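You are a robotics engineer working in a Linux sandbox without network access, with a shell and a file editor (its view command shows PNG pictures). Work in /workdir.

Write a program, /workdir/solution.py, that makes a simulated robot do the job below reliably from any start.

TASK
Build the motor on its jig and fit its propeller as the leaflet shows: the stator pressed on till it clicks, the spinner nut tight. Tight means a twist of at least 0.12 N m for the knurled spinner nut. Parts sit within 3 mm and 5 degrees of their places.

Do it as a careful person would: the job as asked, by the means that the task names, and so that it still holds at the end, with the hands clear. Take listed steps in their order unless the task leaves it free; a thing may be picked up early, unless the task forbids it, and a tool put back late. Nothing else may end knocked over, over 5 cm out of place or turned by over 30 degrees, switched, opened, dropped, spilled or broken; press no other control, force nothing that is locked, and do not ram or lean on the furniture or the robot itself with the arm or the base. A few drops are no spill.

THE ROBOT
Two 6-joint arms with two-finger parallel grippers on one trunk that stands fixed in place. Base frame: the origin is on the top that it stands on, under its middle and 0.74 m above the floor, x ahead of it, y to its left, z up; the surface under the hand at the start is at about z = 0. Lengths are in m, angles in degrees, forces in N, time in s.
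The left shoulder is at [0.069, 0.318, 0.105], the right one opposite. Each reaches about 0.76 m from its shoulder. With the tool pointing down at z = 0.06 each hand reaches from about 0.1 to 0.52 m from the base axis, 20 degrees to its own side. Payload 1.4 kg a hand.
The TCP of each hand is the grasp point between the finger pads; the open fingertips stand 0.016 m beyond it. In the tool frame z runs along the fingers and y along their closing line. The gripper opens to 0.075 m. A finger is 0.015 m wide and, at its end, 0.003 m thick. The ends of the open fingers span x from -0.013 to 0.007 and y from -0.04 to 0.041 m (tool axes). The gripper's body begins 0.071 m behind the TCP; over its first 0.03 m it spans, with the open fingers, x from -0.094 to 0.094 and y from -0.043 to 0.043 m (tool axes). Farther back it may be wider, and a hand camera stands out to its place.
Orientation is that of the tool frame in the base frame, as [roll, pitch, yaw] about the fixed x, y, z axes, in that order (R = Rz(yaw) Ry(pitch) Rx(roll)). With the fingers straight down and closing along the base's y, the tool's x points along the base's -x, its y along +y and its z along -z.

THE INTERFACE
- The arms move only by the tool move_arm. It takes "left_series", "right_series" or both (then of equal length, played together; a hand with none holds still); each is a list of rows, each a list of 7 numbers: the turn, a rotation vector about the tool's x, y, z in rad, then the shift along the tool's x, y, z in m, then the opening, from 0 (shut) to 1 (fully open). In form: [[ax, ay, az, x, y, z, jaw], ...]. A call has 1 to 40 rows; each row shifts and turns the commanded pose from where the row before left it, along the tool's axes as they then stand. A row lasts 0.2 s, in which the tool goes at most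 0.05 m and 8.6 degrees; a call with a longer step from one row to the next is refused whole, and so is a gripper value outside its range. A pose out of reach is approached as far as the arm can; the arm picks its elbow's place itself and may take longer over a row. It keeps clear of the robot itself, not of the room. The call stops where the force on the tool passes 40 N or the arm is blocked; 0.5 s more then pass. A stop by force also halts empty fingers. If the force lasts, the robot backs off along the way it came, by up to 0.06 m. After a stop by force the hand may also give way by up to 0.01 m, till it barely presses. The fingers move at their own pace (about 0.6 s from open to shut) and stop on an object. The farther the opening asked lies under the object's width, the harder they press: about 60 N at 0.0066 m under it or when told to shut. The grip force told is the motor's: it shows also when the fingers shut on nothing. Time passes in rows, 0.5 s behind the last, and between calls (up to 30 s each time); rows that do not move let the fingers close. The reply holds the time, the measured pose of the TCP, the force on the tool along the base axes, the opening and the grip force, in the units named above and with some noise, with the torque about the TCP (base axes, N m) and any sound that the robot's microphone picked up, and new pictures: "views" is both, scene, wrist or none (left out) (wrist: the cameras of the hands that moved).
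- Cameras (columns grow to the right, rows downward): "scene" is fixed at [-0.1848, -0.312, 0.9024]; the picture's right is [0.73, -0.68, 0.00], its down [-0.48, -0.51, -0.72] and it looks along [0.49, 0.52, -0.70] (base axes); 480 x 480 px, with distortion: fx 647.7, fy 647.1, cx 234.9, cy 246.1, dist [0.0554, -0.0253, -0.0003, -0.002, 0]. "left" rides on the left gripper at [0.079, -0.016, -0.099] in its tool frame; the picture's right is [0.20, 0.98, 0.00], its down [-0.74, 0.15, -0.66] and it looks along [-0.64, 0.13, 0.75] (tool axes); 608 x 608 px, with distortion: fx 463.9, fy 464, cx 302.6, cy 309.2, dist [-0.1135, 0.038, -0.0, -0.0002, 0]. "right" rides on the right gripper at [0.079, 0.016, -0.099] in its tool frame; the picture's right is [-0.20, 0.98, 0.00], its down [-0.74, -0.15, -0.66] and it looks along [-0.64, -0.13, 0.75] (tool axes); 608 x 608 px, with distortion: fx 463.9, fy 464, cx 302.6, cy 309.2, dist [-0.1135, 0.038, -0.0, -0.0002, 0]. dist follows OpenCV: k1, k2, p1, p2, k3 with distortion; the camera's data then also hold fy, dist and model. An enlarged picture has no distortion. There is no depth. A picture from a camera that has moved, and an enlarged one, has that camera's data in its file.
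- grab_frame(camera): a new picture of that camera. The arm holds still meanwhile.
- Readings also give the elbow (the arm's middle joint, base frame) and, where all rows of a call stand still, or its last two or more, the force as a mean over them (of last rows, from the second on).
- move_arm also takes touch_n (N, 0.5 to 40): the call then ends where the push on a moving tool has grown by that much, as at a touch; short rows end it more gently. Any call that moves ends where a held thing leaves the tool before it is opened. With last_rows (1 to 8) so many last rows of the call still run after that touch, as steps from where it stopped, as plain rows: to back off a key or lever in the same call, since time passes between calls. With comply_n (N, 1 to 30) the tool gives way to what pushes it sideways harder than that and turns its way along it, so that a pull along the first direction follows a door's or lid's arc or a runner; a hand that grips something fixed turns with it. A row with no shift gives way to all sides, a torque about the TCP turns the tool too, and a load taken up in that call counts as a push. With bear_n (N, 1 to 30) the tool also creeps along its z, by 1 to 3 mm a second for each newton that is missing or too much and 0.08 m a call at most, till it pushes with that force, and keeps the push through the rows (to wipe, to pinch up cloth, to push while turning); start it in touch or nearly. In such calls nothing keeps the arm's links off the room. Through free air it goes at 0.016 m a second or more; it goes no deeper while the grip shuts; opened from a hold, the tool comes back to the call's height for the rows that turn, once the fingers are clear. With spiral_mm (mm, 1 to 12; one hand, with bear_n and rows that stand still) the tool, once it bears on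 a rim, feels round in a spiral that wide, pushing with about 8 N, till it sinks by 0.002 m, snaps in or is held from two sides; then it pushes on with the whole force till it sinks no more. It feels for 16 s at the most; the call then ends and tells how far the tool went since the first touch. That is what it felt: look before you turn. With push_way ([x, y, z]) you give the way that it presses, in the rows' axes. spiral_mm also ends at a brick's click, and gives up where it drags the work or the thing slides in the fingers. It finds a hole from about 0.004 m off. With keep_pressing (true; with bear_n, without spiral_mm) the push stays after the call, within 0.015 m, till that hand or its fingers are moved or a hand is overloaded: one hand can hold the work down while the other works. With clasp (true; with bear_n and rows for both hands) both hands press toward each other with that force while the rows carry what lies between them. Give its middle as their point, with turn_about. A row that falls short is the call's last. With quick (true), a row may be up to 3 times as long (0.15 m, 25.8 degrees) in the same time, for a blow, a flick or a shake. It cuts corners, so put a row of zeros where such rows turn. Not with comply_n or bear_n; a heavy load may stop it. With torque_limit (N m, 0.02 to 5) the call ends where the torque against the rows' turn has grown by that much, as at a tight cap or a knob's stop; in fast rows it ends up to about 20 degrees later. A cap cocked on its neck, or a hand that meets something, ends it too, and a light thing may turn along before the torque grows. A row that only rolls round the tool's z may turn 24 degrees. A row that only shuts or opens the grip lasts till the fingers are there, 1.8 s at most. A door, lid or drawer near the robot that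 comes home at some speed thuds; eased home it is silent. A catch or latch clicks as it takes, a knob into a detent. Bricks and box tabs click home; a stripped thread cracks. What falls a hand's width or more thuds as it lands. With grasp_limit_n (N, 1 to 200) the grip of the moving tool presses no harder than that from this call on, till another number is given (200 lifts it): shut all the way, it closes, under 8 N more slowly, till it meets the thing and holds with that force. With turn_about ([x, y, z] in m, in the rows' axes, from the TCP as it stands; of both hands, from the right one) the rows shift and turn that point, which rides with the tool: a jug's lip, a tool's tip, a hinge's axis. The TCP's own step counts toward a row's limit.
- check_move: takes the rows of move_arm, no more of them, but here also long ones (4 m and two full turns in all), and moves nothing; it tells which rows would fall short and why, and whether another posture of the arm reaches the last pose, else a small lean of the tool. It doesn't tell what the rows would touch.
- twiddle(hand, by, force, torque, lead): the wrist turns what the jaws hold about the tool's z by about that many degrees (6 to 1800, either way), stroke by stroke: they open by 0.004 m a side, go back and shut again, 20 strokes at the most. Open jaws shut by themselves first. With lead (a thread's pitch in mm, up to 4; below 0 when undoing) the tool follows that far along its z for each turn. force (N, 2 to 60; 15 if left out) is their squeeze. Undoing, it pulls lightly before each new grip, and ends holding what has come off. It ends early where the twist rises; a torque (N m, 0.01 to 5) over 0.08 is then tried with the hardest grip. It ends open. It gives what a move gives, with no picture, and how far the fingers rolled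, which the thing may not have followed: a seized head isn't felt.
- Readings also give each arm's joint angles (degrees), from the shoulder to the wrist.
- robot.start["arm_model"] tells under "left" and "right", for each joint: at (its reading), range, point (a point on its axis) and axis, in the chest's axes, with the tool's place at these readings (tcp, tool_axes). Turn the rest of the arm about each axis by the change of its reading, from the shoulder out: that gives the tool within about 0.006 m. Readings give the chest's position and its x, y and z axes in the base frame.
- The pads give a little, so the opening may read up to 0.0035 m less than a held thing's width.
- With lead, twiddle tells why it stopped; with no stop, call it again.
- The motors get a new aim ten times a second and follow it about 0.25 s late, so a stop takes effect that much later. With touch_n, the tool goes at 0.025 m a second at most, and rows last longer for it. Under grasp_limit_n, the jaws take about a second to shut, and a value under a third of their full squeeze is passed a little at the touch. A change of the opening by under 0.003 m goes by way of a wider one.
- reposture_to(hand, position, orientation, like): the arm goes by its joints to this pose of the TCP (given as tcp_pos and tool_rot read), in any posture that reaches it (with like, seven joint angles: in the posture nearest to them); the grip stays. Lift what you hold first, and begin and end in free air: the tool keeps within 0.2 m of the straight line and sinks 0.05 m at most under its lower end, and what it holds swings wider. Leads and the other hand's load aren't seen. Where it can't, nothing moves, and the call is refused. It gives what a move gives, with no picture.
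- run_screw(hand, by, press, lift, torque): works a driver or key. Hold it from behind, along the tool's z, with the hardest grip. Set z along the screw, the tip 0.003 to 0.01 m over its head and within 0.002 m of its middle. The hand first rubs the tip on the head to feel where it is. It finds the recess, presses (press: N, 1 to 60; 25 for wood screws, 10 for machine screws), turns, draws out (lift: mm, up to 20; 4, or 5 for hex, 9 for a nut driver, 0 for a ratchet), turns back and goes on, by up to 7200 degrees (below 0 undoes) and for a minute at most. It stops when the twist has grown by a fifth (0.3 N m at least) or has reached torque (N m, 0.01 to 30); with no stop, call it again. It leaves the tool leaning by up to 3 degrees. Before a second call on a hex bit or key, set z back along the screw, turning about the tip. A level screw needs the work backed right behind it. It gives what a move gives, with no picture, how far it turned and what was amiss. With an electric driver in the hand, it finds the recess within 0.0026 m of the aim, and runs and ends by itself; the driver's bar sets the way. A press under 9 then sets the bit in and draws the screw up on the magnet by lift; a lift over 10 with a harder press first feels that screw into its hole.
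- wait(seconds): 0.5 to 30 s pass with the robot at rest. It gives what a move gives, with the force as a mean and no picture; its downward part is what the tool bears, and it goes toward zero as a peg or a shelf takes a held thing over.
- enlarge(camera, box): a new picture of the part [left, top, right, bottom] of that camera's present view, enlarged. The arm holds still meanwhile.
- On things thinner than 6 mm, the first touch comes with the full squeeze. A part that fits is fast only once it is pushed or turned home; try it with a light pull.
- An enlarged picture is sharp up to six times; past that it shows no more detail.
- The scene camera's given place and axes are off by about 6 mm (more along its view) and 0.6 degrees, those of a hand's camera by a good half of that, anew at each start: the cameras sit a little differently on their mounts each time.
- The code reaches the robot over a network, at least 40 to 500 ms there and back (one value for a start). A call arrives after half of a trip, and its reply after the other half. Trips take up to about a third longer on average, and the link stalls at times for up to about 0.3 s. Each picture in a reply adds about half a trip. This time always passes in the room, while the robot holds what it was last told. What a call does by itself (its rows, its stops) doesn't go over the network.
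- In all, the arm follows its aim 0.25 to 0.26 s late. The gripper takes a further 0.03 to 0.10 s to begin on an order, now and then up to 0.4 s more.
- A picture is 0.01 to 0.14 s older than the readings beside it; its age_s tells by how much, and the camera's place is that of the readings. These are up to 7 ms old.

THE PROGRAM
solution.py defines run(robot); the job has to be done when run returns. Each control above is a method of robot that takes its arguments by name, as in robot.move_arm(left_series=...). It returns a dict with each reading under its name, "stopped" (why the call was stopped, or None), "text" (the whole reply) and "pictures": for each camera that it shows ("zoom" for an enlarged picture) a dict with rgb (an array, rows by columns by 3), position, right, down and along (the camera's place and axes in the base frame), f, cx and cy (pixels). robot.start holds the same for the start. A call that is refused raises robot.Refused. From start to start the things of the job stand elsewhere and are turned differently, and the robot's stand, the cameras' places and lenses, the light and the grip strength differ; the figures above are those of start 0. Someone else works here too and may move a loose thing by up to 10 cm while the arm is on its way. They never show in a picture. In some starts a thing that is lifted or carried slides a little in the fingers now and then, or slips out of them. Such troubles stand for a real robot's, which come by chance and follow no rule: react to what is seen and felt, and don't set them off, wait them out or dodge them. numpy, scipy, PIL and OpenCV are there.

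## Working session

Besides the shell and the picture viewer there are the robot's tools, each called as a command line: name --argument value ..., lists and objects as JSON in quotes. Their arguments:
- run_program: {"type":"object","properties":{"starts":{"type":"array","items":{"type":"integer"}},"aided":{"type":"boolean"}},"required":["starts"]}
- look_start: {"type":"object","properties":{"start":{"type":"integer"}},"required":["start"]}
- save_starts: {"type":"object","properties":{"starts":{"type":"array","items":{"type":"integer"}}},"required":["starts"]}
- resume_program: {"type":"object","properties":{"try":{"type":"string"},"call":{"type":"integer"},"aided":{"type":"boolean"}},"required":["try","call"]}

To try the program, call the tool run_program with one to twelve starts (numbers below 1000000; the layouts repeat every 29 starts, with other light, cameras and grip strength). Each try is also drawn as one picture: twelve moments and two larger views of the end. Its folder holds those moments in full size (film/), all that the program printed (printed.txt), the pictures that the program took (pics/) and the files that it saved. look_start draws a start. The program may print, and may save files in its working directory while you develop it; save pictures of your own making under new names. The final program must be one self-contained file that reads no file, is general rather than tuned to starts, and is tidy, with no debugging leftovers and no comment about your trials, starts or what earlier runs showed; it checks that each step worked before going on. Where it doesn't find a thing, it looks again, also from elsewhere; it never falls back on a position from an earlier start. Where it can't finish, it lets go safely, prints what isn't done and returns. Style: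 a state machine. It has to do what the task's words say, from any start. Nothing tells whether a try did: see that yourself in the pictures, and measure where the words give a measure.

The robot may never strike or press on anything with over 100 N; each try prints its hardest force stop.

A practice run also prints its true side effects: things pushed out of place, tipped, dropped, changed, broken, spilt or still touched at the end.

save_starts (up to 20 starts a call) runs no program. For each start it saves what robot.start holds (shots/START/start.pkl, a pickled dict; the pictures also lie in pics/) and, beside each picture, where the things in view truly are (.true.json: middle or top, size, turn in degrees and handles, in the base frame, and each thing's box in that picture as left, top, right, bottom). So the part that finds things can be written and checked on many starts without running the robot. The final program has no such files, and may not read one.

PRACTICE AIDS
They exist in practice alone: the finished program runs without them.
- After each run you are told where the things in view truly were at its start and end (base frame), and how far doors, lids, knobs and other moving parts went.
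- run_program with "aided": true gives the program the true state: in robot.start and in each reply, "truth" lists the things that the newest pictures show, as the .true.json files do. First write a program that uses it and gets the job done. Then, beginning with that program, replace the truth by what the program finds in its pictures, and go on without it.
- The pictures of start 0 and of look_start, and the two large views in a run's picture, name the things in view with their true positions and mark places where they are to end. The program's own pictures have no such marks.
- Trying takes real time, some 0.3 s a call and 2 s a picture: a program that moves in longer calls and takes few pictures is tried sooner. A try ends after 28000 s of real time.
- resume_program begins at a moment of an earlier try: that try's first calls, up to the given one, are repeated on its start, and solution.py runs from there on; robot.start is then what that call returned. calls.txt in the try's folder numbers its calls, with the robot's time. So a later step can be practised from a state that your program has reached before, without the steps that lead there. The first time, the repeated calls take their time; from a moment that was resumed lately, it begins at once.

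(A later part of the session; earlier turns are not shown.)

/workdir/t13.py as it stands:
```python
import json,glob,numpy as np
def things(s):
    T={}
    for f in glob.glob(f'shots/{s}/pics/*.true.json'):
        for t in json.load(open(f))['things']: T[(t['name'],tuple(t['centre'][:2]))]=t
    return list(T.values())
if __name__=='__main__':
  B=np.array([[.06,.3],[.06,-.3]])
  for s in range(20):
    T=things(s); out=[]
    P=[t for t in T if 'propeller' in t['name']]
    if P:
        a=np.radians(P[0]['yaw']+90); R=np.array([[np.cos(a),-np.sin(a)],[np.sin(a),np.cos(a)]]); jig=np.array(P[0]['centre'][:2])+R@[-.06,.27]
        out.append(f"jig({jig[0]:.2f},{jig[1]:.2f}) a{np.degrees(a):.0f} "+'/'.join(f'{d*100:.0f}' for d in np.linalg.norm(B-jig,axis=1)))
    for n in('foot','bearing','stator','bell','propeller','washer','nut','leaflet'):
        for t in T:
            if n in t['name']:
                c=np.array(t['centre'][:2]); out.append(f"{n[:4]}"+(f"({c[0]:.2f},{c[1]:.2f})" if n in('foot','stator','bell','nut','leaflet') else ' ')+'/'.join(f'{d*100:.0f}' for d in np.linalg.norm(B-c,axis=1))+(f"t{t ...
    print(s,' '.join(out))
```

```bash
cd /workdir; cat src/f_plan.py
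```

```text
# ---------------------------------------------------------------- choosing poses and routes

CRUISE = 0.075
REACH_MARGIN = 3

# Ways to look at a point: the hand's turn, its lean outward and sideways, the point's place
# across the picture, and its distance as a share of the one asked for.
VIEWS = np.array(list(product(np.arange(-100, 101, 20) * DEG, np.arange(-30, 70, 5) * DEG, np.arange(-30, 31, 15) * DEG,
                              (-0.25, 0.0, 0.25), (0.8, 1.0, 1.3))))

# Holding the bell: the opening of the fingers, how far they point down, and their tips' height and distance from the axis.
WEDGE_OPENING, WEDGE_DIP, WEDGE_HEIGHT, WEDGE_RADIUS = 0.034, 29 * DEG, 0.056, 0.024


def cheapest(options, what):
    """The best of some (cost, ...) options, without its cost."""
    cost, *best = min(options, key=lambda option: option[0], default=(np.inf,))
    if not np.isfinite(cost):
        raise Trouble(f'there is no {what}')
    return best[0] if len(best) == 1 else best


class Planner:
    """Poses and routes that are within reach and keep clear of what is known."""

    def __init__(self, arms):
        self.arms, self.bench = arms, Bench(doubt=0.036)
        self.jig, self.motor = None, []
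        self.visited, self.grasps_tried, self.shyness = [], [], 0.0

    def other(self, arm):
        return self.arms[1 - self.arms.index(arm)]

    def furniture(self):
        """Pairs of a solid and the distance to keep from it."""
        return [(MAST, 0.025 + self.shyness)] + ([(self.bench.leaflet, 0.035)] if self.bench.leaflet else [])

    def walls(self, arm, at_once=False):
        """The furniture and the other arm: where it will be parked, or where it is if there will be no parking it first."""
        other = self.other(arm)
        tool = other.tool if other.parked or at_once else self.berth(other)
        return self.furniture() + [(solid, 0.025 + self.shyness) for solid in other.solids(tool)]

    def obstacles(self, arm, spare=None, at_once=False):
        """The walls, the jig and the parts; the parts that stand at spare are left out."""
        found = self.walls(arm, at_once)
        things = [(seen.kind, seen.frame) for seen in self.bench.sightings if seen.merit > 0.35]
        if self.jig is not None:
            found.append((Hull(carry(self.jig, np.array(list(product((-60, 60), (-60, 60), (-9, 8)))) * MM) / MM), 0.006))
            found.append((Barrel(42, 0, 41, at=self.jig[:2, 3] / MM), 0.006))
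            things += [(kind, self.jig @ frame) for kind, frame in self.motor]
        for kind, frame in things:
            if kind is not JIG and (spare is None or apart(frame[:3, 3], spare) > 0.015):
                found.append((Hull(carry(frame, kind.skin) / MM), 0.012))
        return found

    def crowding(self, arm, tool, obstacles):
        """Zero in the clear, about one at a touch, and more beyond."""
        hand = np.vstack(arm.hand(tool))
        shoulder, elbow, groups = arm.limbs(tool)
        points = np.vstack([hand, *groups])
        gaps = [solid.gap(points).min() / margin for solid, margin in obstacles]
        gaps.append((distance_to_line(hand, arm.base - UP * 0.1, arm.base).min() - 0.045) / 0.02)
        gaps.append((distance_to_line(hand, shoulder, elbow).min() - 0.035) / 0.02)
        gaps.append((0.07 - self.bench.beyond_fence(points).max()) / 0.04)
        return float(np.sum(np.maximum(1 - np.array(gaps), 0) ** 2))

    # -- routes

    def aloft(self, arm, tool, height, inward=0.0):
        """The nearest pose over the tool's with all of the hand and its load that high."""
        out = level_way(arm.azimuth(tool[:3, 3]))
        for pull, lean in product(inward + np.arange(0, 0.3, 0.025), np.arange(0, 41, 4) * DEG):
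            there = shifted(swung(tool, tool[:3, 3], np.cross(out, UP) * lean), -out * pull)
            there = shifted(there, UP * max(height - arm.lowest(there), 0))
            if arm.slack(there) > REACH_MARGIN:
                return there
        return arm.raised(arm.polar(tool)[0], roll=np.clip(arm.polar(tool)[5], -1.9, 1.9))

    def route(self, arm, goal):
        """Poses to pass through on the way to the goal."""
        start, obstacles = arm.tool, self.obstacles(arm, at_once=True)
        routes = [[], [arm.raised(arm.polar(end)[0], roll=arm.polar(end)[5]) for end in (start, goal)]]
        for height, inward in product(CRUISE + np.array([0.005, 0.04, 0.08]), (0.0, 0.07, 0.14)):
            over = [self.aloft(arm, end, height) for end in (start, goal)]
            drawn = [self.aloft(arm, end, height, inward) for end in (start, goal) if inward]
            routes.append([over[0], *drawn, over[1]])
        options = []
        for stops in routes:
            ends = [start, *stops, goal]
            poses = [there for a, b in zip(ends, ends[1:]) for there in arm.way(a, b, 0.03)]
            cost = 0.02 * len(poses)
            for there in poses:
                away = min(apart(there[:3, 3], end[:3, 3]) for end in (start, goal))
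                low = min(CRUISE - arm.lowest(there), 2 * (away - 0.01))
                cost += self.crowding(arm, there, obstacles) + (max(low, 0) / 0.015) ** 2 + max(1 - arm.slack(there), 0) / 2
                if options and cost > min(option[0] for option in options):
                    break
            options.append((cost, stops))
        return cheapest(options, 'route')

    def travel(self, arm, goal):
        stride = 0.025 if arm.held else 0.035
        stops = self.route(arm, goal)
        if stops:
            arm.move(*(stop for stop in stops for _ in range(2)), stride=stride)
        arm.settle(goal, stride)
        if np.linalg.norm(arm.tool[:3, 3] - goal[:3, 3]) > 0.03:
            raise Blocked(f'the {arm.side} arm does not get to where it should')

    def berth(self, arm):
        """The raised pose in which the arm waits while the other works."""
        options = []
        for turn in range(-40, 51, 10):
            tool = arm.raised(turn * DEG * arm.outward)
            over_jig = 0.0 if self.jig is None else max(0.2 - apart(tool[:3, 3], self.jig[:3, 3]), 0)
            options.append((self.crowding(arm, tool, self.furniture()) + abs(turn - 20) / 400 + over_jig, tool))
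        return cheapest(options, 'place to park')

    def park(self, arm):
        if not arm.parked:
            self.travel(arm, self.berth(arm))
            arm.parked = True

    # -- places to look from

    def next_view(self, focus, radius):
        """The arm and the raised pose that show most of what is not yet searched about the focus."""
        reach = np.min([apart(COARSE, arm.base) for arm in self.arms], axis=0)
        need = (1 - self.bench.searched) * (0.15 + np.exp(-(apart(COARSE, focus) / radius) ** 2))
        need *= (reach > 0.06) & ((reach < 0.54) | (apart(COARSE, focus) < radius / 2)) & (COARSE[:, 0] > -0.12)
        need *= np.where(self.bench.beyond_fence(COARSE) < 0.1, 1.0, 0.3)
        options = []
        for arm in self.arms:
            obstacles, now = self.obstacles(arm), arm.polar(arm.tool)
            arm.lens.frame = arm.mount
            plain = arm.lens.in_plain_sight([(gripper(round(FULL_OPENING / MM)), pose())], 32)
            for choice in product(range(-120, 121, 15), (32, 20, 5) if self.bench.leaflet else (32,), (-112, 0, 112)):
                tool = arm.raised(*np.array(choice) * DEG)
                if (arm, choice) not in self.visited and self.crowding(arm, tool, obstacles) < 0.1:
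                    arm.lens.frame = tool @ arm.mount
                    effort = 1 + 0.12 * abs(choice[0] * DEG - now[0]) + 0.06 * abs(choice[2] * DEG - now[5]) + 0.2 * arm.parked
                    options.append((-need @ self.bench.coverage(arm.lens, plain) / effort, arm, choice, tool))
        arm, choice, tool = cheapest(options, 'place left to look from')
        self.visited.append((arm, choice))
        return arm, tool

    def viewpoint(self, arm, point, distance, turn=0.0):
        """The cost of the best pose, turned about that far, whose camera shows the point clear of the fingers; and that pose."""
        out, obstacles, walls = level_way(arm.azimuth(point)), self.obstacles(arm), self.walls(arm)
        yaw, lean, sway, across, share = VIEWS.T
        leaning = Rotation.from_rotvec(np.outer(lean, np.cross(out, UP)) + np.outer(sway, out))
        axes = (leaning * Rotation.from_rotvec(np.outer(yaw, UP))).as_matrix() @ fingers_down(arm.azimuth(point))
        sights = np.einsum('nij,nj->ni', axes, unit(np.outer(across, (0, 1, 0)) + (-np.sin(24 * DEG), 0, np.cos(24 * DEG))))
        eyes = point - sights * (distance * share)[:, None]
        costs = 1.5 * np.abs(yaw - turn) + np.abs(lean) + np.arccos(-sights[:, 2]) ** 2
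        costs += 2 * np.abs(sway) + 3 * np.abs(across) + 4 * np.abs(share - 1)
        best = (np.inf, None)
        for index in np.argsort(costs):
            if costs[index] >= best[0]:
                break
            tool = pose(eyes[index] - axes[index] @ (arm.mount[:3, 3] * (1, 0, 1)), axes[index])
            if arm.slack(tool) > REACH_MARGIN:
                cost = costs[index] + 10 * self.crowding(arm, tool, obstacles) + max(0.06 - arm.lowest(tool), 0) / 0.005
                if cost < best[0]:
                    screens = [solid for solid, _ in walls] + [arm.upper_arm(tool)]
                    cost += 6 * any(solid.hides(point[None], eyes[index])[0] for solid in screens)
                best = min(best, (cost, tool), key=lambda option: option[0])
        return best

    # -- places to take hold and to let go

    def fitting(self, arm, kind, hold, obstacles):
        """The cost and the yaw of the best pose from which a part held like that can be fitted."""
        azimuth, options = arm.azimuth(self.jig[:3, 3]), [(np.inf, 0.0)]
        point = carry(self.jig, (0, 0, kind.mouth + 0.014))
        yaws = azimuth + np.arange(-100, 101, 10) * DEG
        if kind is FOOT:
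            square = azimuth + wrap(heading(self.jig) - heading(holding(hold, point, azimuth) @ hold), np.pi / 2)
            yaws = square + np.array([-1, 0, 1]) * np.pi / 2
        for yaw in yaws:
            tool = holding(hold, point, yaw)
            if arm.slack(tool) > REACH_MARGIN:
                turn = abs(yaw - azimuth - (50 * DEG if kind is NUT else 0))
                options.append((3 * self.crowding(arm, tool, obstacles) + 0.15 * turn + 1 / arm.slack(tool), yaw))
        return min(options)

    def grasp(self, arm, kind, frame, to_fit):
        """The cost and the tool's axes of the best grasp; to_fit asks that it also serves at the jig."""
        point = carry(frame, (0, 0, kind.tips))
        azimuth, obstacles = arm.azimuth(point), self.obstacles(arm, spare=point)
        along = heading(frame) + np.pi / 2 if kind is PROPELLER else self.bench.strip_way(point) if kind in RINGS else None
        yaws = np.arange(-110, 111, 10) * DEG + (azimuth if along is None else 0)
        if along is not None:
            yaws = along + np.add.outer((0, np.pi), np.array([-15, -8, 0, 8, 15]) * DEG).ravel()
        tried = [yaw for other, place, yaw in self.grasps_tried if other is arm and apart(place, point) < 0.015]
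        best, opening = (np.inf, None), arm.opening
        arm.opening = min(kind.width + 0.02, FULL_OPENING)
        for lean in sorted(np.arange(-30, 37, 3) * DEG, key=abs):
            base = 2 * abs(lean) + (self.fitness(arm, kind, lean) if to_fit else 0.0)
            for yaw in yaws:
                cost = base + (0.1 * abs(wrap(yaw - azimuth)) if along is None else abs(wrap(yaw - along, np.pi)))
                cost += sum(0.7 + 1.5 * np.exp(-(wrap(yaw - old) / (25 * DEG)) ** 2) for old in tried)
                tool = tipped(point, fingers_down(yaw, lean))
                slack = min(arm.slack(tool), arm.slack(shifted(tool, UP * 0.022))) if cost < best[0] else 0
                if slack > REACH_MARGIN:
                    cluttered = 1 - self.bench.bare[cell_of(arm.hand(tool)[0])].mean()
                    cost += 5 * self.crowding(arm, tool, obstacles) + 0.5 * cluttered + 1 / slack
                    best = min(best, (cost, tool[:3, :3]), key=lambda option: option[0])
        arm.opening = opening
        return best

    def fitness(self, arm, kind, lean):
        """The cost of fitting a part that was grasped with that lean."""
        if abs(lean) > kind.lean + 1e-6:
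            return np.inf
        hold = inverse(tipped(UP * kind.tips, fingers_down(0, lean)))
        cost, _ = self.fitting(arm, BELL if kind is FOOT else kind, hold, [])
        return cost + 1 - np.ptp(self.stroke(arm, lean, [])) / np.pi if kind is NUT else cost

    def resting_place(self, arm, builder):
        """A pose that stands the held part on bare mat where the builder can take it well."""
        room, obstacles, options = self.bench.room(), self.obstacles(arm), []
        places = CELLS[::4, ::4].reshape(-1, 3)
        places = places[(np.abs(apart(places, builder.base) - 0.3) < 0.1) & (np.abs(apart(places, arm.base) - 0.33) < 0.16)]
        costs = 30 * np.maximum(arm.held.radius + 0.05 - room[cell_of(places)], 0) + 2 * np.abs(apart(places, builder.base) - 0.3)
        costs += 0.7 * apart(places, arm.tool[:3, 3])
        for index, turn in product(np.argsort(costs)[:120], np.arange(-100, 101, 20) * DEG):
            tool = holding(arm.hold, places[index], arm.azimuth(places[index]) + turn)
            tool = shifted(tool, -UP * arm.lowest(tool))
            if min(arm.slack(tool), arm.slack(shifted(tool, UP * 0.025))) > REACH_MARGIN:
                tight = np.maximum(0.02 - room[cell_of(carry(tool @ arm.hold, arm.held.skin))], 0).max() / 0.01
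                options.append((costs[index] + tight + 3 * self.crowding(arm, tool, obstacles) + 0.1 * abs(turn), tool))
        return cheapest(options, 'room to set the part down')

    # -- turning the nut

    def on_nut(self, yaw, lean):
        return tipped(carry(self.jig, (0, 0, NUT.mouth + NUT.tips)), fingers_down(yaw, lean))

    def stroke(self, arm, lean, obstacles, middle=0.0, half=105 * DEG):
        """The first and the last yaw of the longest clockwise turn on the nut, within half of the middle one.

        The middle is counted from the way that the arm reaches out.
        """
        best, first = (0.0, 0.0), None
        for yaw in arm.azimuth(self.jig[:3, 3]) + middle + np.arange(half, -half - DEG, -5 * DEG):
            tool = self.on_nut(yaw, lean)
            if arm.slack(tool) > REACH_MARGIN and self.crowding(arm, tool, obstacles) < 0.25:
                first = yaw if first is None else first
                best = max(best, (first, yaw), key=np.ptp)
            else:
                first = None
        return best

    def free_stroke(self, arm):
        """The lean, the first and the last yaw for turning the nut while the other hand is away."""
        obstacles = self.obstacles(arm, spare=self.jig[:3, 3])
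        strokes = [(lean, *self.stroke(arm, lean, obstacles)) for lean in np.arange(0, 16, 3) * DEG]
        return cheapest([(last - first + 3 * lean, lean, first, last) for lean, first, last in strokes
                         if first - last > 40 * DEG], 'room to turn the nut')

    def wedge(self, yaw, away=0.0):
        """The pose of the hand whose open fingertips, coming along yaw, are that far from the bell's side."""
        tips = self.jig[:3, 3] + UP * WEDGE_HEIGHT - level_way(yaw) * (WEDGE_RADIUS + away)
        return tipped(tips, fingers_down(yaw, np.pi / 2 - WEDGE_DIP))

    def bracing(self, holder, builder):
        """The yaw along which one hand holds the bell, and the stroke that the other has room for beside it.

        The hands keep clear of each other as long as the turning one has its wide side within
        35 degrees of that yaw, and leans that way.
        """
        axis, room, options = self.jig[:3, 3], self.bench.room(), []
        for turn, lean in product(np.arange(-60, 61, 10) * DEG, np.array([-18, -13]) * DEG):
            yaw = holder.azimuth(axis) + turn
            tools = [self.wedge(yaw, away) for away in (0.0, 0.045)]
            first, last = self.stroke(builder, lean, self.furniture(), wrap(yaw - builder.azimuth(axis)), 35 * DEG)
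            if first - last > 20 * DEG and min(holder.slack(tool) for tool in tools) > REACH_MARGIN:
                walls, camera = self.walls(holder), np.vstack([holder.hand(tool)[3] for tool in tools])
                cluttered = np.mean(room[cell_of(camera)] < 0.01)
                cost = 3 * sum(self.crowding(holder, tool, walls) for tool in tools) + cluttered + 0.5 * abs(turn)
                options.append((cost + 5 * lean - (first - last), yaw, (lean, first, last)))
        return cheapest(options, 'way to hold the bell')
```

```bash
cd /workdir; cat src/d_arm.py
```

```text
# ---------------------------------------------------------------- the arms

FULL_OPENING = 0.075
FINGERTIP = 15.8 * MM
SAG = 0.01
OCTAHEDRON = np.vstack([np.eye(3), -np.eye(3)])


class Trouble(Exception):
    """A step did not work out."""


class Blocked(Trouble):
    """The robot kept an arm from coming too near to the robot itself."""


def tipped(point, axes):
    """The tool's pose with those axes and the fingertips at the point."""
    return pose(point - axes[:, 2] * FINGERTIP, axes)


def holding(hold, point, yaw, axis=UP):
    """The tool's pose, facing along yaw, that stands a part held at hold on the point."""
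    axes = fingers_down(yaw)
    axes = turn_between(axes @ hold[:3, 2], axis) @ axes
    return pose(point - axes @ hold[:3, 3], axes)


def facing(tool):
    return np.arctan2(tool[1, 1], tool[0, 1]) - np.pi / 2


class Link:
    """The robot, with its newest readings and the sounds that it has heard."""

    def __init__(self, robot):
        self.robot, self.state, self.heard = robot, dict(robot.start), set()

    def call(self, control, **arguments):
        try:
            reply = getattr(self.robot, control)(**arguments)
        except self.robot.Refused as refusal:
            raise Trouble(f'{control} was refused: {refusal}') from refusal
        self.state.update(reply)
        self.heard.update(sound for sound in ('snap', 'crack') if sound in reply.get('text', ''))
        return reply


class Arm:
    """One arm with its camera.

    tool is the measured pose, corrected for the joints' offsets. aim is where the tool would be
    if nothing were in its way: the joints are soft, so it presses with about 1 N for each
    millimetre that the aim lies beyond what it touches.
    """

    def __init__(self, link, side):
        self.link, self.side, self.outward = link, side, 1 if side == 'left' else -1
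        self.base = np.array([0.06, 0.3 * self.outward, 0.105])
        self.opening = min(self.reading('grip_width'), FULL_OPENING)
        self.offsets = np.zeros(6)
        self.lens = View(link.call('grab_frame', camera=side)['pictures'][side])
        self.mount = inverse(self.read_pose()) @ self.lens.frame
        self.aim, self.parked = self.tool, False
        self.held, self.hold = None, None

    def reading(self, name):
        return self.link.state[f'{self.side}_{name}']

    def read_pose(self):
        return pose(self.reading('tcp_pos'), Rotation.from_euler('xyz', self.reading('tool_rot'), degrees=True).as_matrix())

    def corrected(self, read):
        return from_polar(self.base, to_polar(self.base, read) + self.offsets)

    def polar(self, tool):
        """The polar pose that the motors read when the tool is there."""
        return to_polar(self.base, tool) - self.offsets

    @property
    def tool(self):
        return self.corrected(self.read_pose())

    def azimuth(self, point):
        return np.arctan2(point[1] - self.base[1], point[0] - self.base[0])

    def slack(self, tool):
        return polar_slack(self.polar(tool))

    def raised(self, azimuth, lean=32 * DEG, roll=0.0):
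        """A pose with the upper arm nearly upright and the hand high and close in."""
        joints = (azimuth, -10 * DEG, 108 * DEG - lean, 82 * DEG, 0.0, roll)
        return from_polar(self.base, joints_polar(joints) + self.offsets)

    def grips(self, kind):
        return abs(self.reading('grip_width') - kind.width + 1.5 * MM) < 3.5 * MM

    # -- the room that it takes

    def hand(self, tool):
        """Groups of points on the hand and on what it holds."""
        opening = self.held.width if self.held else self.opening
        groups = [carry(tool, points) for points in hand_sections(round(opening / MM))]
        return groups + [carry(tool @ self.hold, self.held.skin)] if self.held else groups

    def lowest(self, tool):
        return np.vstack(self.hand(tool))[:, 2].min()

    def limbs(self, tool):
        """The shoulder, the elbow, and groups of points on the wrist and the forearm."""
        polar = to_polar(self.base, tool)
        out, lift, pitch = level_way(polar[0]), polar_joints(polar)[0][1], polar[3]
        shoulder = self.base + SHOULDER_OUT * out
        elbow = shoulder + UPPER_ARM * (np.sin(lift) * out + np.cos(lift) * UP)
        wrist = self.base + (polar[1] - WRIST_LINK * np.sin(pitch)) * out + (polar[2] - WRIST_LINK * np.cos(pitch)) * UP
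        housing = carry(from_polar(self.base, polar * (1, 1, 1, 1, 1, 0)), WRIST_HOUSING)
        return shoulder, elbow, [housing, (np.linspace(elbow, wrist, 4)[:, None] + 0.035 * OCTAHEDRON).reshape(-1, 3)]

    def upper_arm(self, tool):
        shoulder, elbow, _ = self.limbs(tool)
        return Hull((np.array([shoulder - UP * 0.1, shoulder, elbow])[:, None] + 0.055 * OCTAHEDRON).reshape(-1, 3) / MM)

    def solids(self, tool):
        return [Hull(points / MM) for points in self.hand(tool) + self.limbs(tool)[2]] + [self.upper_arm(tool)]

    # -- moving

    def play(self, rows, **options):
        """Gives whether the torque limit ended the move; any other stop is trouble."""
        rows = [[*map(float, row), float(self.opening / FULL_OPENING)] for row in rows]
        for first in range(0, len(rows), 40):
            reply = self.link.call('move_arm', **{f'{self.side}_series': rows[first:first + 40]}, **options)
            stopped = reply['stopped']
            blocked = 'would meet' in reply['text'] and np.linalg.norm(self.tool[:3, 3] - self.aim[:3, 3]) > 0.008
            if stopped or blocked:
                self.aim = shifted(self.tool, -UP * SAG)
            if stopped and 'torque_limit' in options and 'torque' in stopped:
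                return True
            if stopped:
                raise Trouble(f'the {self.side} arm was stopped: {stopped}')
            if blocked:
                raise Blocked(f'the {self.side} arm has come too near to the robot itself')
        return False

    def way(self, start, goal, stride):
        """Poses that lead from start to goal, sweeping about the arm's base, a row's step apart."""
        ends = to_polar(self.base, start), to_polar(self.base, goal)
        trial = [from_polar(self.base, polar) for polar in np.linspace(*ends, 7)]
        steps = [inverse(a) @ b for a, b in zip(trial, trial[1:])]
        count = 6 * max(max(np.linalg.norm(step[:3, 3]) / stride, np.linalg.norm(spin_vector(step[:3, :3])) / (7.5 * DEG))
                        for step in steps)
        return [from_polar(self.base, polar) for polar in np.linspace(*ends, int(count) + 2)[1:]]

    def follow(self, *legs, **options):
        """Lead the aim through legs of (goal, stride)."""
        poses = [self.aim]
        for goal, stride in legs:
            poses += self.way(poses[-1], goal, stride)
        read = [from_polar(self.base, self.polar(there)) for there in poses]
        steps = [inverse(a) @ b for a, b in zip(read, read[1:])]
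        self.aim, self.parked = poses[-1], False
        return self.play([[*spin_vector(step[:3, :3]), *step[:3, 3]] for step in steps], **options)

    def move(self, *goals, stride=0.035):
        """Go through the goals in free air, making up for where the tool has come to rest."""
        self.aim = self.tool
        self.follow(*((goal, stride) for goal in goals))

    def settle(self, goal, stride=0.035):
        self.move(goal, stride=stride)
        self.move(goal, stride=stride)

    def push(self, *shifts, stride=0.0017):
        self.follow(*((shifted(self.aim, shift), stride) for shift in np.cumsum(shifts, axis=0)))

    def relax(self):
        self.follow((self.tool, 0.005))

    def ease(self):
        """After a descent, take the weight off the joints' friction, so that a jolt won't let the tool sink."""
        self.push(UP * 0.004 * apart(self.tool[:3, 3], self.base), stride=0.005)

    def tap(self, shift, lift, drop, twist=0.0):
        """Rise, shift and come down, always from the same side so that the joints' friction repeats."""
        aside = 0.004 * level_way(self.azimuth(self.aim[:3, 3]) + np.pi / 2)
        top = shifted(swung(self.aim, self.aim[:3, 3], UP * twist), shift * (1, 1, 0) + UP * lift)
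        self.follow((shifted(self.aim, 0.7 * lift * UP), 0.01), (shifted(top, aside), 0.01), (shifted(top, aside), 0.01),
                    (top, 0.002), (shifted(top, -drop * UP), 0.0017))

    def lower_to(self, point, tolerance):
        """Work the tool down onto the point against the joints' friction."""
        for _ in range(8):
            miss = point - self.tool[:3, 3]
            aside = np.hypot(miss[0], miss[1]) > 0.002
            if not aside and abs(miss[2]) < tolerance:
                break
            if aside or miss[2] > 0:
                self.tap(miss, 0.009, 0.0085 - miss[2])
            else:
                self.push(UP * miss[2] * (0.7 if miss[2] < -0.002 else 1.0), stride=0.002)

    def touch_down(self):
        """Sink till something carries the hand's load."""
        start, bottom = self.tool, self.lowest(self.tool)
        for depth in np.arange(min(bottom, 0.016), bottom + 0.02, 0.004):
            self.follow((shifted(start, -UP * depth), 0.002))
            if self.tool[2, 3] - self.aim[2, 3] > 0.004:
                break

    def set_jaws(self, opening):
        self.opening = float(np.clip(opening, 0, FULL_OPENING))
        self.play([np.zeros(6)])

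    # -- looking

    def screens(self):
        return [(gripper(round(self.reading('grip_width') / MM)), self.tool)]

    def look(self):
        return View(self.link.call('grab_frame', camera=self.side)['pictures'][self.side], self.tool @ self.mount)

    def look_at(self, point, radius):
        """An enlarged picture that takes in a ball of that radius about the point."""
        self.lens.frame, size = self.tool @ self.mount, self.lens.size
        half = np.clip(radius * self.lens.scale(point), size / 11, size / 2)
        middle = np.clip(self.lens.project(point), half, size - half)
        box = [int(edge) for edge in (*(middle - half), *(middle + half))]
        return View(self.link.call('enlarge', camera=self.side, box=box)['pictures']['zoom'], self.lens.frame)

    def calibrate_camera(self):
        """Find where the camera sits on the hand from its view of the open fingertips."""
        self.set_jaws(FULL_OPENING)
        tips = [carry(self.tool, (-0.003, side * FULL_OPENING / 2, 0.008)) for side in (-1, 1)]
        views = [self.look_at(tip, 0.017) for tip in tips]
        for view in views:
            view.frame = self.mount
        shape, depths = fingertips(), np.arange(-14, 15) * 0.7 * MM
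        found = scan(views[0], shape, [pose()], lattice(0.011, 0.5 * MM, depths), grain=0.4 * MM)[0]
        ray = unit(carry(found, (0, -FULL_OPENING / 2, 0.014)) - self.mount[:3, 3])
        found = scan(views[1], shape, [found], np.outer(np.arange(-80, 81) * 0.25 * MM, ray), grain=0.4 * MM)[0]
        found, support, _ = fit(views, shape, found, (0.005,) * 3 + (0.002,) * 3, reach=0.8 * MM, prior=pose())
        if support > 0.5:
            self.mount = inverse(found) @ self.mount
        return support > 0.5


def calibrate_arms(arms, looks, jig):
    """Set the arms' offsets so that all looks of (arm, read pose, jig in the tool's frame) agree on one level jig."""
    usual = np.array([1.5 * DEG, 5 * MM, 5 * MM, 3 * DEG, 2.5 * DEG, 3 * DEG])

    def misses(values):
        for arm, offsets in zip(arms, values[3:].reshape(-1, 6)):
            arm.offsets = offsets * usual
        out = [values[3:]]
        for arm, read, seen in looks:
            frame, far = arm.corrected(read) @ seen, (np.linalg.norm(seen[:3, 3] - arm.mount[:3, 3]) / 0.25) ** 2
            out += [(frame[:3, 3] - (*values[:2], 0)) / (1.2 * MM * far), frame[:2, 2] / (0.25 * DEG * far),
                    [wrap(heading(frame) - values[2], np.pi / 2) / (0.4 * DEG * far)]]
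        return np.concatenate(out)

    start = np.concatenate([jig[:2, 3], [heading(jig)], *(arm.offsets / usual for arm in arms)])
    best = least_squares(misses, start, loss='soft_l1', f_scale=2.0).x
    misses(best)
    return upright(*best[:2], 0, best[2])
```

```bash
cd /workdir; cat t40.py; cat t32.py | head -40; cat src/e_bench.py
```

```text
exec(open("t32.py").read().rsplit("if __name__",1)[0])
exec(open('t13.py').read().split("if __name__")[0])
def setup(s):
    T=things(s); P=[t for t in T if 'propeller' in t['name']][0]
    a=np.radians(P['yaw']+90); R=np.array([[np.cos(a),-np.sin(a)],[np.sin(a),np.cos(a)]]); jig=np.array(P['centre'][:2])+R@[-.06,.27]
    arms=[FakeArm('left'),FakeArm('right')]; plan=Planner(arms); plan.jig=upright(*jig,0,a)
    loc=carry(inverse(plan.jig),CELLS.reshape(-1,3)).reshape(CELLS.shape)
    on=(loc[...,1]>-0.66)&(loc[...,1]<0.75)&(loc[...,0]<0.40)&(loc[...,0]>-0.45)
    b=plan.bench; b.weight[:]=1; b.mat[:]=on; b.bare=on.copy(); b.fence=b.trace_fence()
    L=[t for t in T if 'leaflet' in t['name']]
    plan.T=T; plan.L=L
    B,H=sorted(arms,key=lambda a:apart(a.base,plan.jig[:3,3]))
    return plan,B,H
if __name__=='__main__':
  for s in range(20):
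    plan,B,H=setup(s)
    if s in(1,13,4): print(plan.L)
    for a in plan.arms: a._tool=plan.berth(a)
    t=time.time(); H.opening=WEDGE_OPENING
    yaw,(lean,f,l)=plan.bracing(H,B); c=plan.jig[:3,3]
    print(s,mm(c[:2]),B.side,'berth',[round(a.polar(a.tool)[0]/DEG) for a in plan.arms],'turn',round((yaw-H.azimuth(c))/DEG),'lean',round(lean/DEG),'window',round((f-yaw)/DEG),round((l-yaw)/DEG),'slack',round(H.slack(plan.wedge(yaw))),'low',mm(H.lowest(plan.wedge(yaw))),'free',np.round(np.array(plan.free_stroke(B))/DEG),round(time.time()-t,1))
exec(open('dv.py').read())
import re
class FakeArm(Arm):
    def __init__(s,side):
        s.side,s.outward=side,1 if side=='left' else -1; s.base=np.array([0.06,0.3*s.outward,0.105]); s.opening=FULL_OPENING; s.offsets=np.zeros(6)
        s.mount=pose((0.079,-0.016*s.outward,-0.099),Rotation.from_matrix(np.array([[0.2*s.outward,0.98,0],[-0.74,0.15*s.outward,-0.66],[-0.64,0.13*s.outward,0.75]]).T).as_matrix())
        s.held=s.hold=None; s.parked=True; s._tool=s.raised(20*DEG*s.outward)
        s.lens=View(dict(rgb=np.zeros((608,608,3),np.uint8),f=464,cx=303,cy=309,dist=[-.1135,.038,0,0,0]),s.mount)
    tool=property(lambda s:s._tool)
if __name__=='__main__':
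    R=FakeArm('right'); R.opening=0.034
    for r in pickle.load(open('runs/025_start5/mast.pkl','rb')):
        m=re.search(r'\(row (\d+): the arm would meet the robot',r['text'])
        def gaps(p):
            sh,el,gr=R.limbs(p); return [round(MAST.gap(g).min()*1e3) for g in R.hand(p)+gr]
        if m:
            k=int(m.group(1))-1; print('hit',mm(r['poses'][k][:3,3]),gaps(r['poses'][k]),'last ok',gaps(r['poses'][k-1]))
        elif 'every' in r['text']: print('ok',mm(r['poses'][-1][:3,3]),gaps(r['poses'][-1]), np.min([gaps(p) for p in r['poses']],axis=0))


# ---------------------------------------------------------------- the bench

CELL = 0.005
CELLS = np.dstack([*np.meshgrid(np.arange(-0.4, 1.0, CELL), np.arange(-1.1, 1.1, CELL), indexing='ij'), np.zeros((280, 440))])
COARSE = CELLS[3::6, 3::6].reshape(-1, 3)
MAST = Hull([*ring(58, 0, 8), *ring(58, 95, 8), *(ring(34, 600, 8) - (170, 0, 0))])
LEAFLET_WIDTH, LEAFLET_PROFILE = 0.42, ((0, 0), (0.141, 0.265), (0.193, 0))


def cell_of(points):
    """Where the points lie in the maps of the bench."""
    index = np.clip(np.rint((points[..., :2] - CELLS[0, 0, :2]) / CELL).astype(int), 0, np.array(CELLS.shape[:2]) - 1)
    return index[..., 0], index[..., 1]


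class Sighting:
    def __init__(self, kind, frame, merit):
        self.kind, self.frame, self.merit = kind, frame, merit

    @property
    def place(self):
        return self.frame[:3, 3]

    @property
    def rank(self):
        """A small thing seen within a large one is likely a bit of it."""
        return self.merit + 2 * self.kind.outline.radius

    def overlaps(self, other):
        return apart(self.place, other.place) < (0.03 if self.kind is other.kind else max(self.kind.radius, other.kind.radius))


class Bench:
    """What the pictures have told about the bench: bare mat, the leaflet, and where things lie.

    doubt is how far a thing may seem to lie off its level, through errors in the cameras' places.
    """

    def __init__(self, doubt):
        self.doubt = doubt
        self.weight, self.mat, self.paper = np.zeros((3, *CELLS.shape[:2]))
        self.bare = np.zeros(CELLS.shape[:2], bool)
        self.searched = np.zeros(len(COARSE))
        self.sightings, self.mistakes, self.leaflet = [], [], None
        self.fence = self.trace_fence()

    def digest(self, view, screens, kinds, farthest=0.62):
        plain = view.in_plain_sight(screens)
        self.map_ground(view, plain)
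        self.searched += (1 - self.searched) * 0.8 * self.coverage(view, view.in_plain_sight(screens, 32))
        for kind in kinds:
            for guess in spot(view, kind.outline, kind.level, plain, farthest):
                if not self.behind_leaflet(guess[None, :3, 3], view.eye)[0]:
                    self.examine(view, screens, kind, guess)

    def examine(self, view, screens, kind, guess):
        shape = kind.outline
        told = any(turning for *_, turning in shape.faces)
        turns = np.array([-1, 0, 1]) * shape.turns[1] if told else shape.turns
        tilt = 0.015 + 2 * self.doubt
        slack = (0.008, 0.008, self.doubt, tilt, tilt, 0.08 if shape.symmetry else 0.001)
        frame, support, share = locate(view, shape, [guess @ upright(0, 0, 0, turn) for turn in turns],
                                       0.003 + shape.radius / 10, slack, screens)
        if support * min(1.0, share / 0.7) > 0.42:
            self.note(Sighting(kind, frame, support - 0.3 * np.linalg.norm(view.eye - frame[:3, 3])))

    def note(self, new):
        """Keep a sighting unless a better one, or a mistake, lies at the same place."""
        rivals = [old for old in self.sightings if old.overlaps(new)]
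        mistakes = [old for old in self.mistakes if old.kind is new.kind and old.overlaps(new)]
        if all(old.rank < new.rank for old in rivals + mistakes):
            self.sightings = [old for old in self.sightings if old not in rivals] + [new]

    def best(self, kind):
        return max((seen for seen in self.sightings if seen.kind is kind), key=lambda seen: seen.merit, default=None)

    def forget(self, place, radius):
        self.sightings = [seen for seen in self.sightings if apart(seen.place, place) > radius]

    def search_anew(self, place):
        self.searched[apart(COARSE, place) < 0.25] = 0

    # -- the ground

    def map_ground(self, view, plain):
        pixels, sight = view.project(CELLS), view.eye - CELLS
        distance = np.linalg.norm(sight, axis=-1)
        weight = view.sample(plain, pixels) * (sight @ view.frame[:3, 2] < -0.5 * distance) * view.eye[2] / distance ** 3
        mat = view.sample(view.paint('mat'), pixels)
        self.weight += weight
        self.mat += weight * mat
        self.paper += weight * view.sample(view.paint('cream'), pixels)
        self.bare = np.where(weight > 8, mat, self.bare | (mat & (weight > 0.2)))
        self.fence = self.trace_fence()

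    def trace_fence(self):
        """The room over the bench as far as it has been seen, and between the arms."""
        solid = cv2.erode(np.uint8(self.mat > 0.5 * self.weight), np.ones((7, 7), np.uint8))
        corners = [*CELLS[::3, ::3][solid[::3, ::3] > 0], *product((0.0, 0.4), (-0.3, 0.3), (0.0,))]
        return ConvexHull(np.array(corners)[:, :2]).equations

    def beyond_fence(self, points):
        return (points[..., :2] @ self.fence[:, :2].T + self.fence[:, 2]).max(-1)

    def room(self):
        """For each cell, how far it is to the nearest place that is not known to be bare mat."""
        bare = cv2.morphologyEx(np.uint8(self.bare), cv2.MORPH_CLOSE, np.ones((2, 2), np.uint8))
        room = cv2.distanceTransform(bare, cv2.DIST_L2, 5) * CELL
        for seen in self.sightings:
            if seen.merit > 0.35:
                room = np.minimum(room, apart(CELLS, seen.place) - seen.kind.radius)
        return room

    def strip_way(self, place):
        """The direction of the strip that a ring lies on, if it does."""
        cells = CELLS[(self.paper > 0.4 * self.weight) & (apart(CELLS, place) < 0.055)]
        if len(cells) < 35 or np.sum(apart(cells, place) < 0.02) < 5:
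            return None
        way = np.linalg.eigh(np.cov(cells[:, :2].T))[1][:, 1]
        return np.arctan2(way[1], way[0])

    def coverage(self, view, plain):
        """How well a view shows each of the coarse cells."""
        sight = view.eye - COARSE
        distance = np.linalg.norm(sight, axis=1)
        shown = view.sample(plain, view.project(COARSE)) & view.shows(view.project(COARSE), 28)
        shown &= (sight @ view.frame[:3, 2] < -0.5 * distance) & (distance < 0.62)
        shown[shown] = ~(self.behind_leaflet(COARSE[shown], view.eye) | MAST.hides(COARSE[shown], view.eye))
        return shown * np.clip((0.66 - distance) / 0.2, 0, 1)

    # -- the leaflet

    def behind_leaflet(self, points, eye):
        return self.leaflet.hides(points, eye) if self.leaflet else np.zeros(len(points), bool)

    def find_leaflet(self, jig):
        """Look in the maps for its lower edge, with mat before it and at its ends and paper behind it."""
        mat, paper = (cv2.blur(share / (self.weight + 0.05), (3, 3)) for share in (self.mat, self.paper))
        near = [cv2.dilate(np.uint8(share > 0.5), np.ones((7, 7), np.uint8)) > 0 for share in (mat, paper)]
        middles = CELLS[::2, ::2][(near[0] & near[1] & (apart(CELLS, jig) < 0.5))[::2, ::2]]
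        if not len(middles):
            return False
        along = np.linspace(-0.47, 0.47, 15) * LEAFLET_WIDTH
        before = np.array([(-0.015, y, 0) for y in along])
        behind = np.array([(x, y, 0) for x in (0.015, 0.04) for y in along])
        beside = np.array([(0.008, side * (LEAFLET_WIDTH / 2 + y), 0) for side in (-1, 1) for y in (0.012, 0.03, 0.05)])
        yaws, scores = np.arange(-100, 101, 2) * DEG, []
        for yaw in yaws:
            front, back, ends = (cell_of(middles[:, None] + points @ spin(UP * yaw).T) for points in (before, behind, beside))
            scores.append(mat[front].mean(1) * (paper - mat)[back].mean(1) + 0.1 * (mat - paper)[ends].mean(1))
        scores = np.array(scores)
        if scores.max() < 0.4:
            return False
        corners = [(x, side * LEAFLET_WIDTH / 2, z) for x, z in LEAFLET_PROFILE for side in (-1, 1)]
        likely = [carry(upright(*middles[k], yaws[row]), corners) for row, k in np.argwhere(scores > scores.max() - 0.012)]
        self.leaflet = Hull(np.vstack(likely) / MM)
        self.sightings = [seen for seen in self.sightings if self.leaflet.gap(seen.place + UP * 0.02) > 0]
        return True
```

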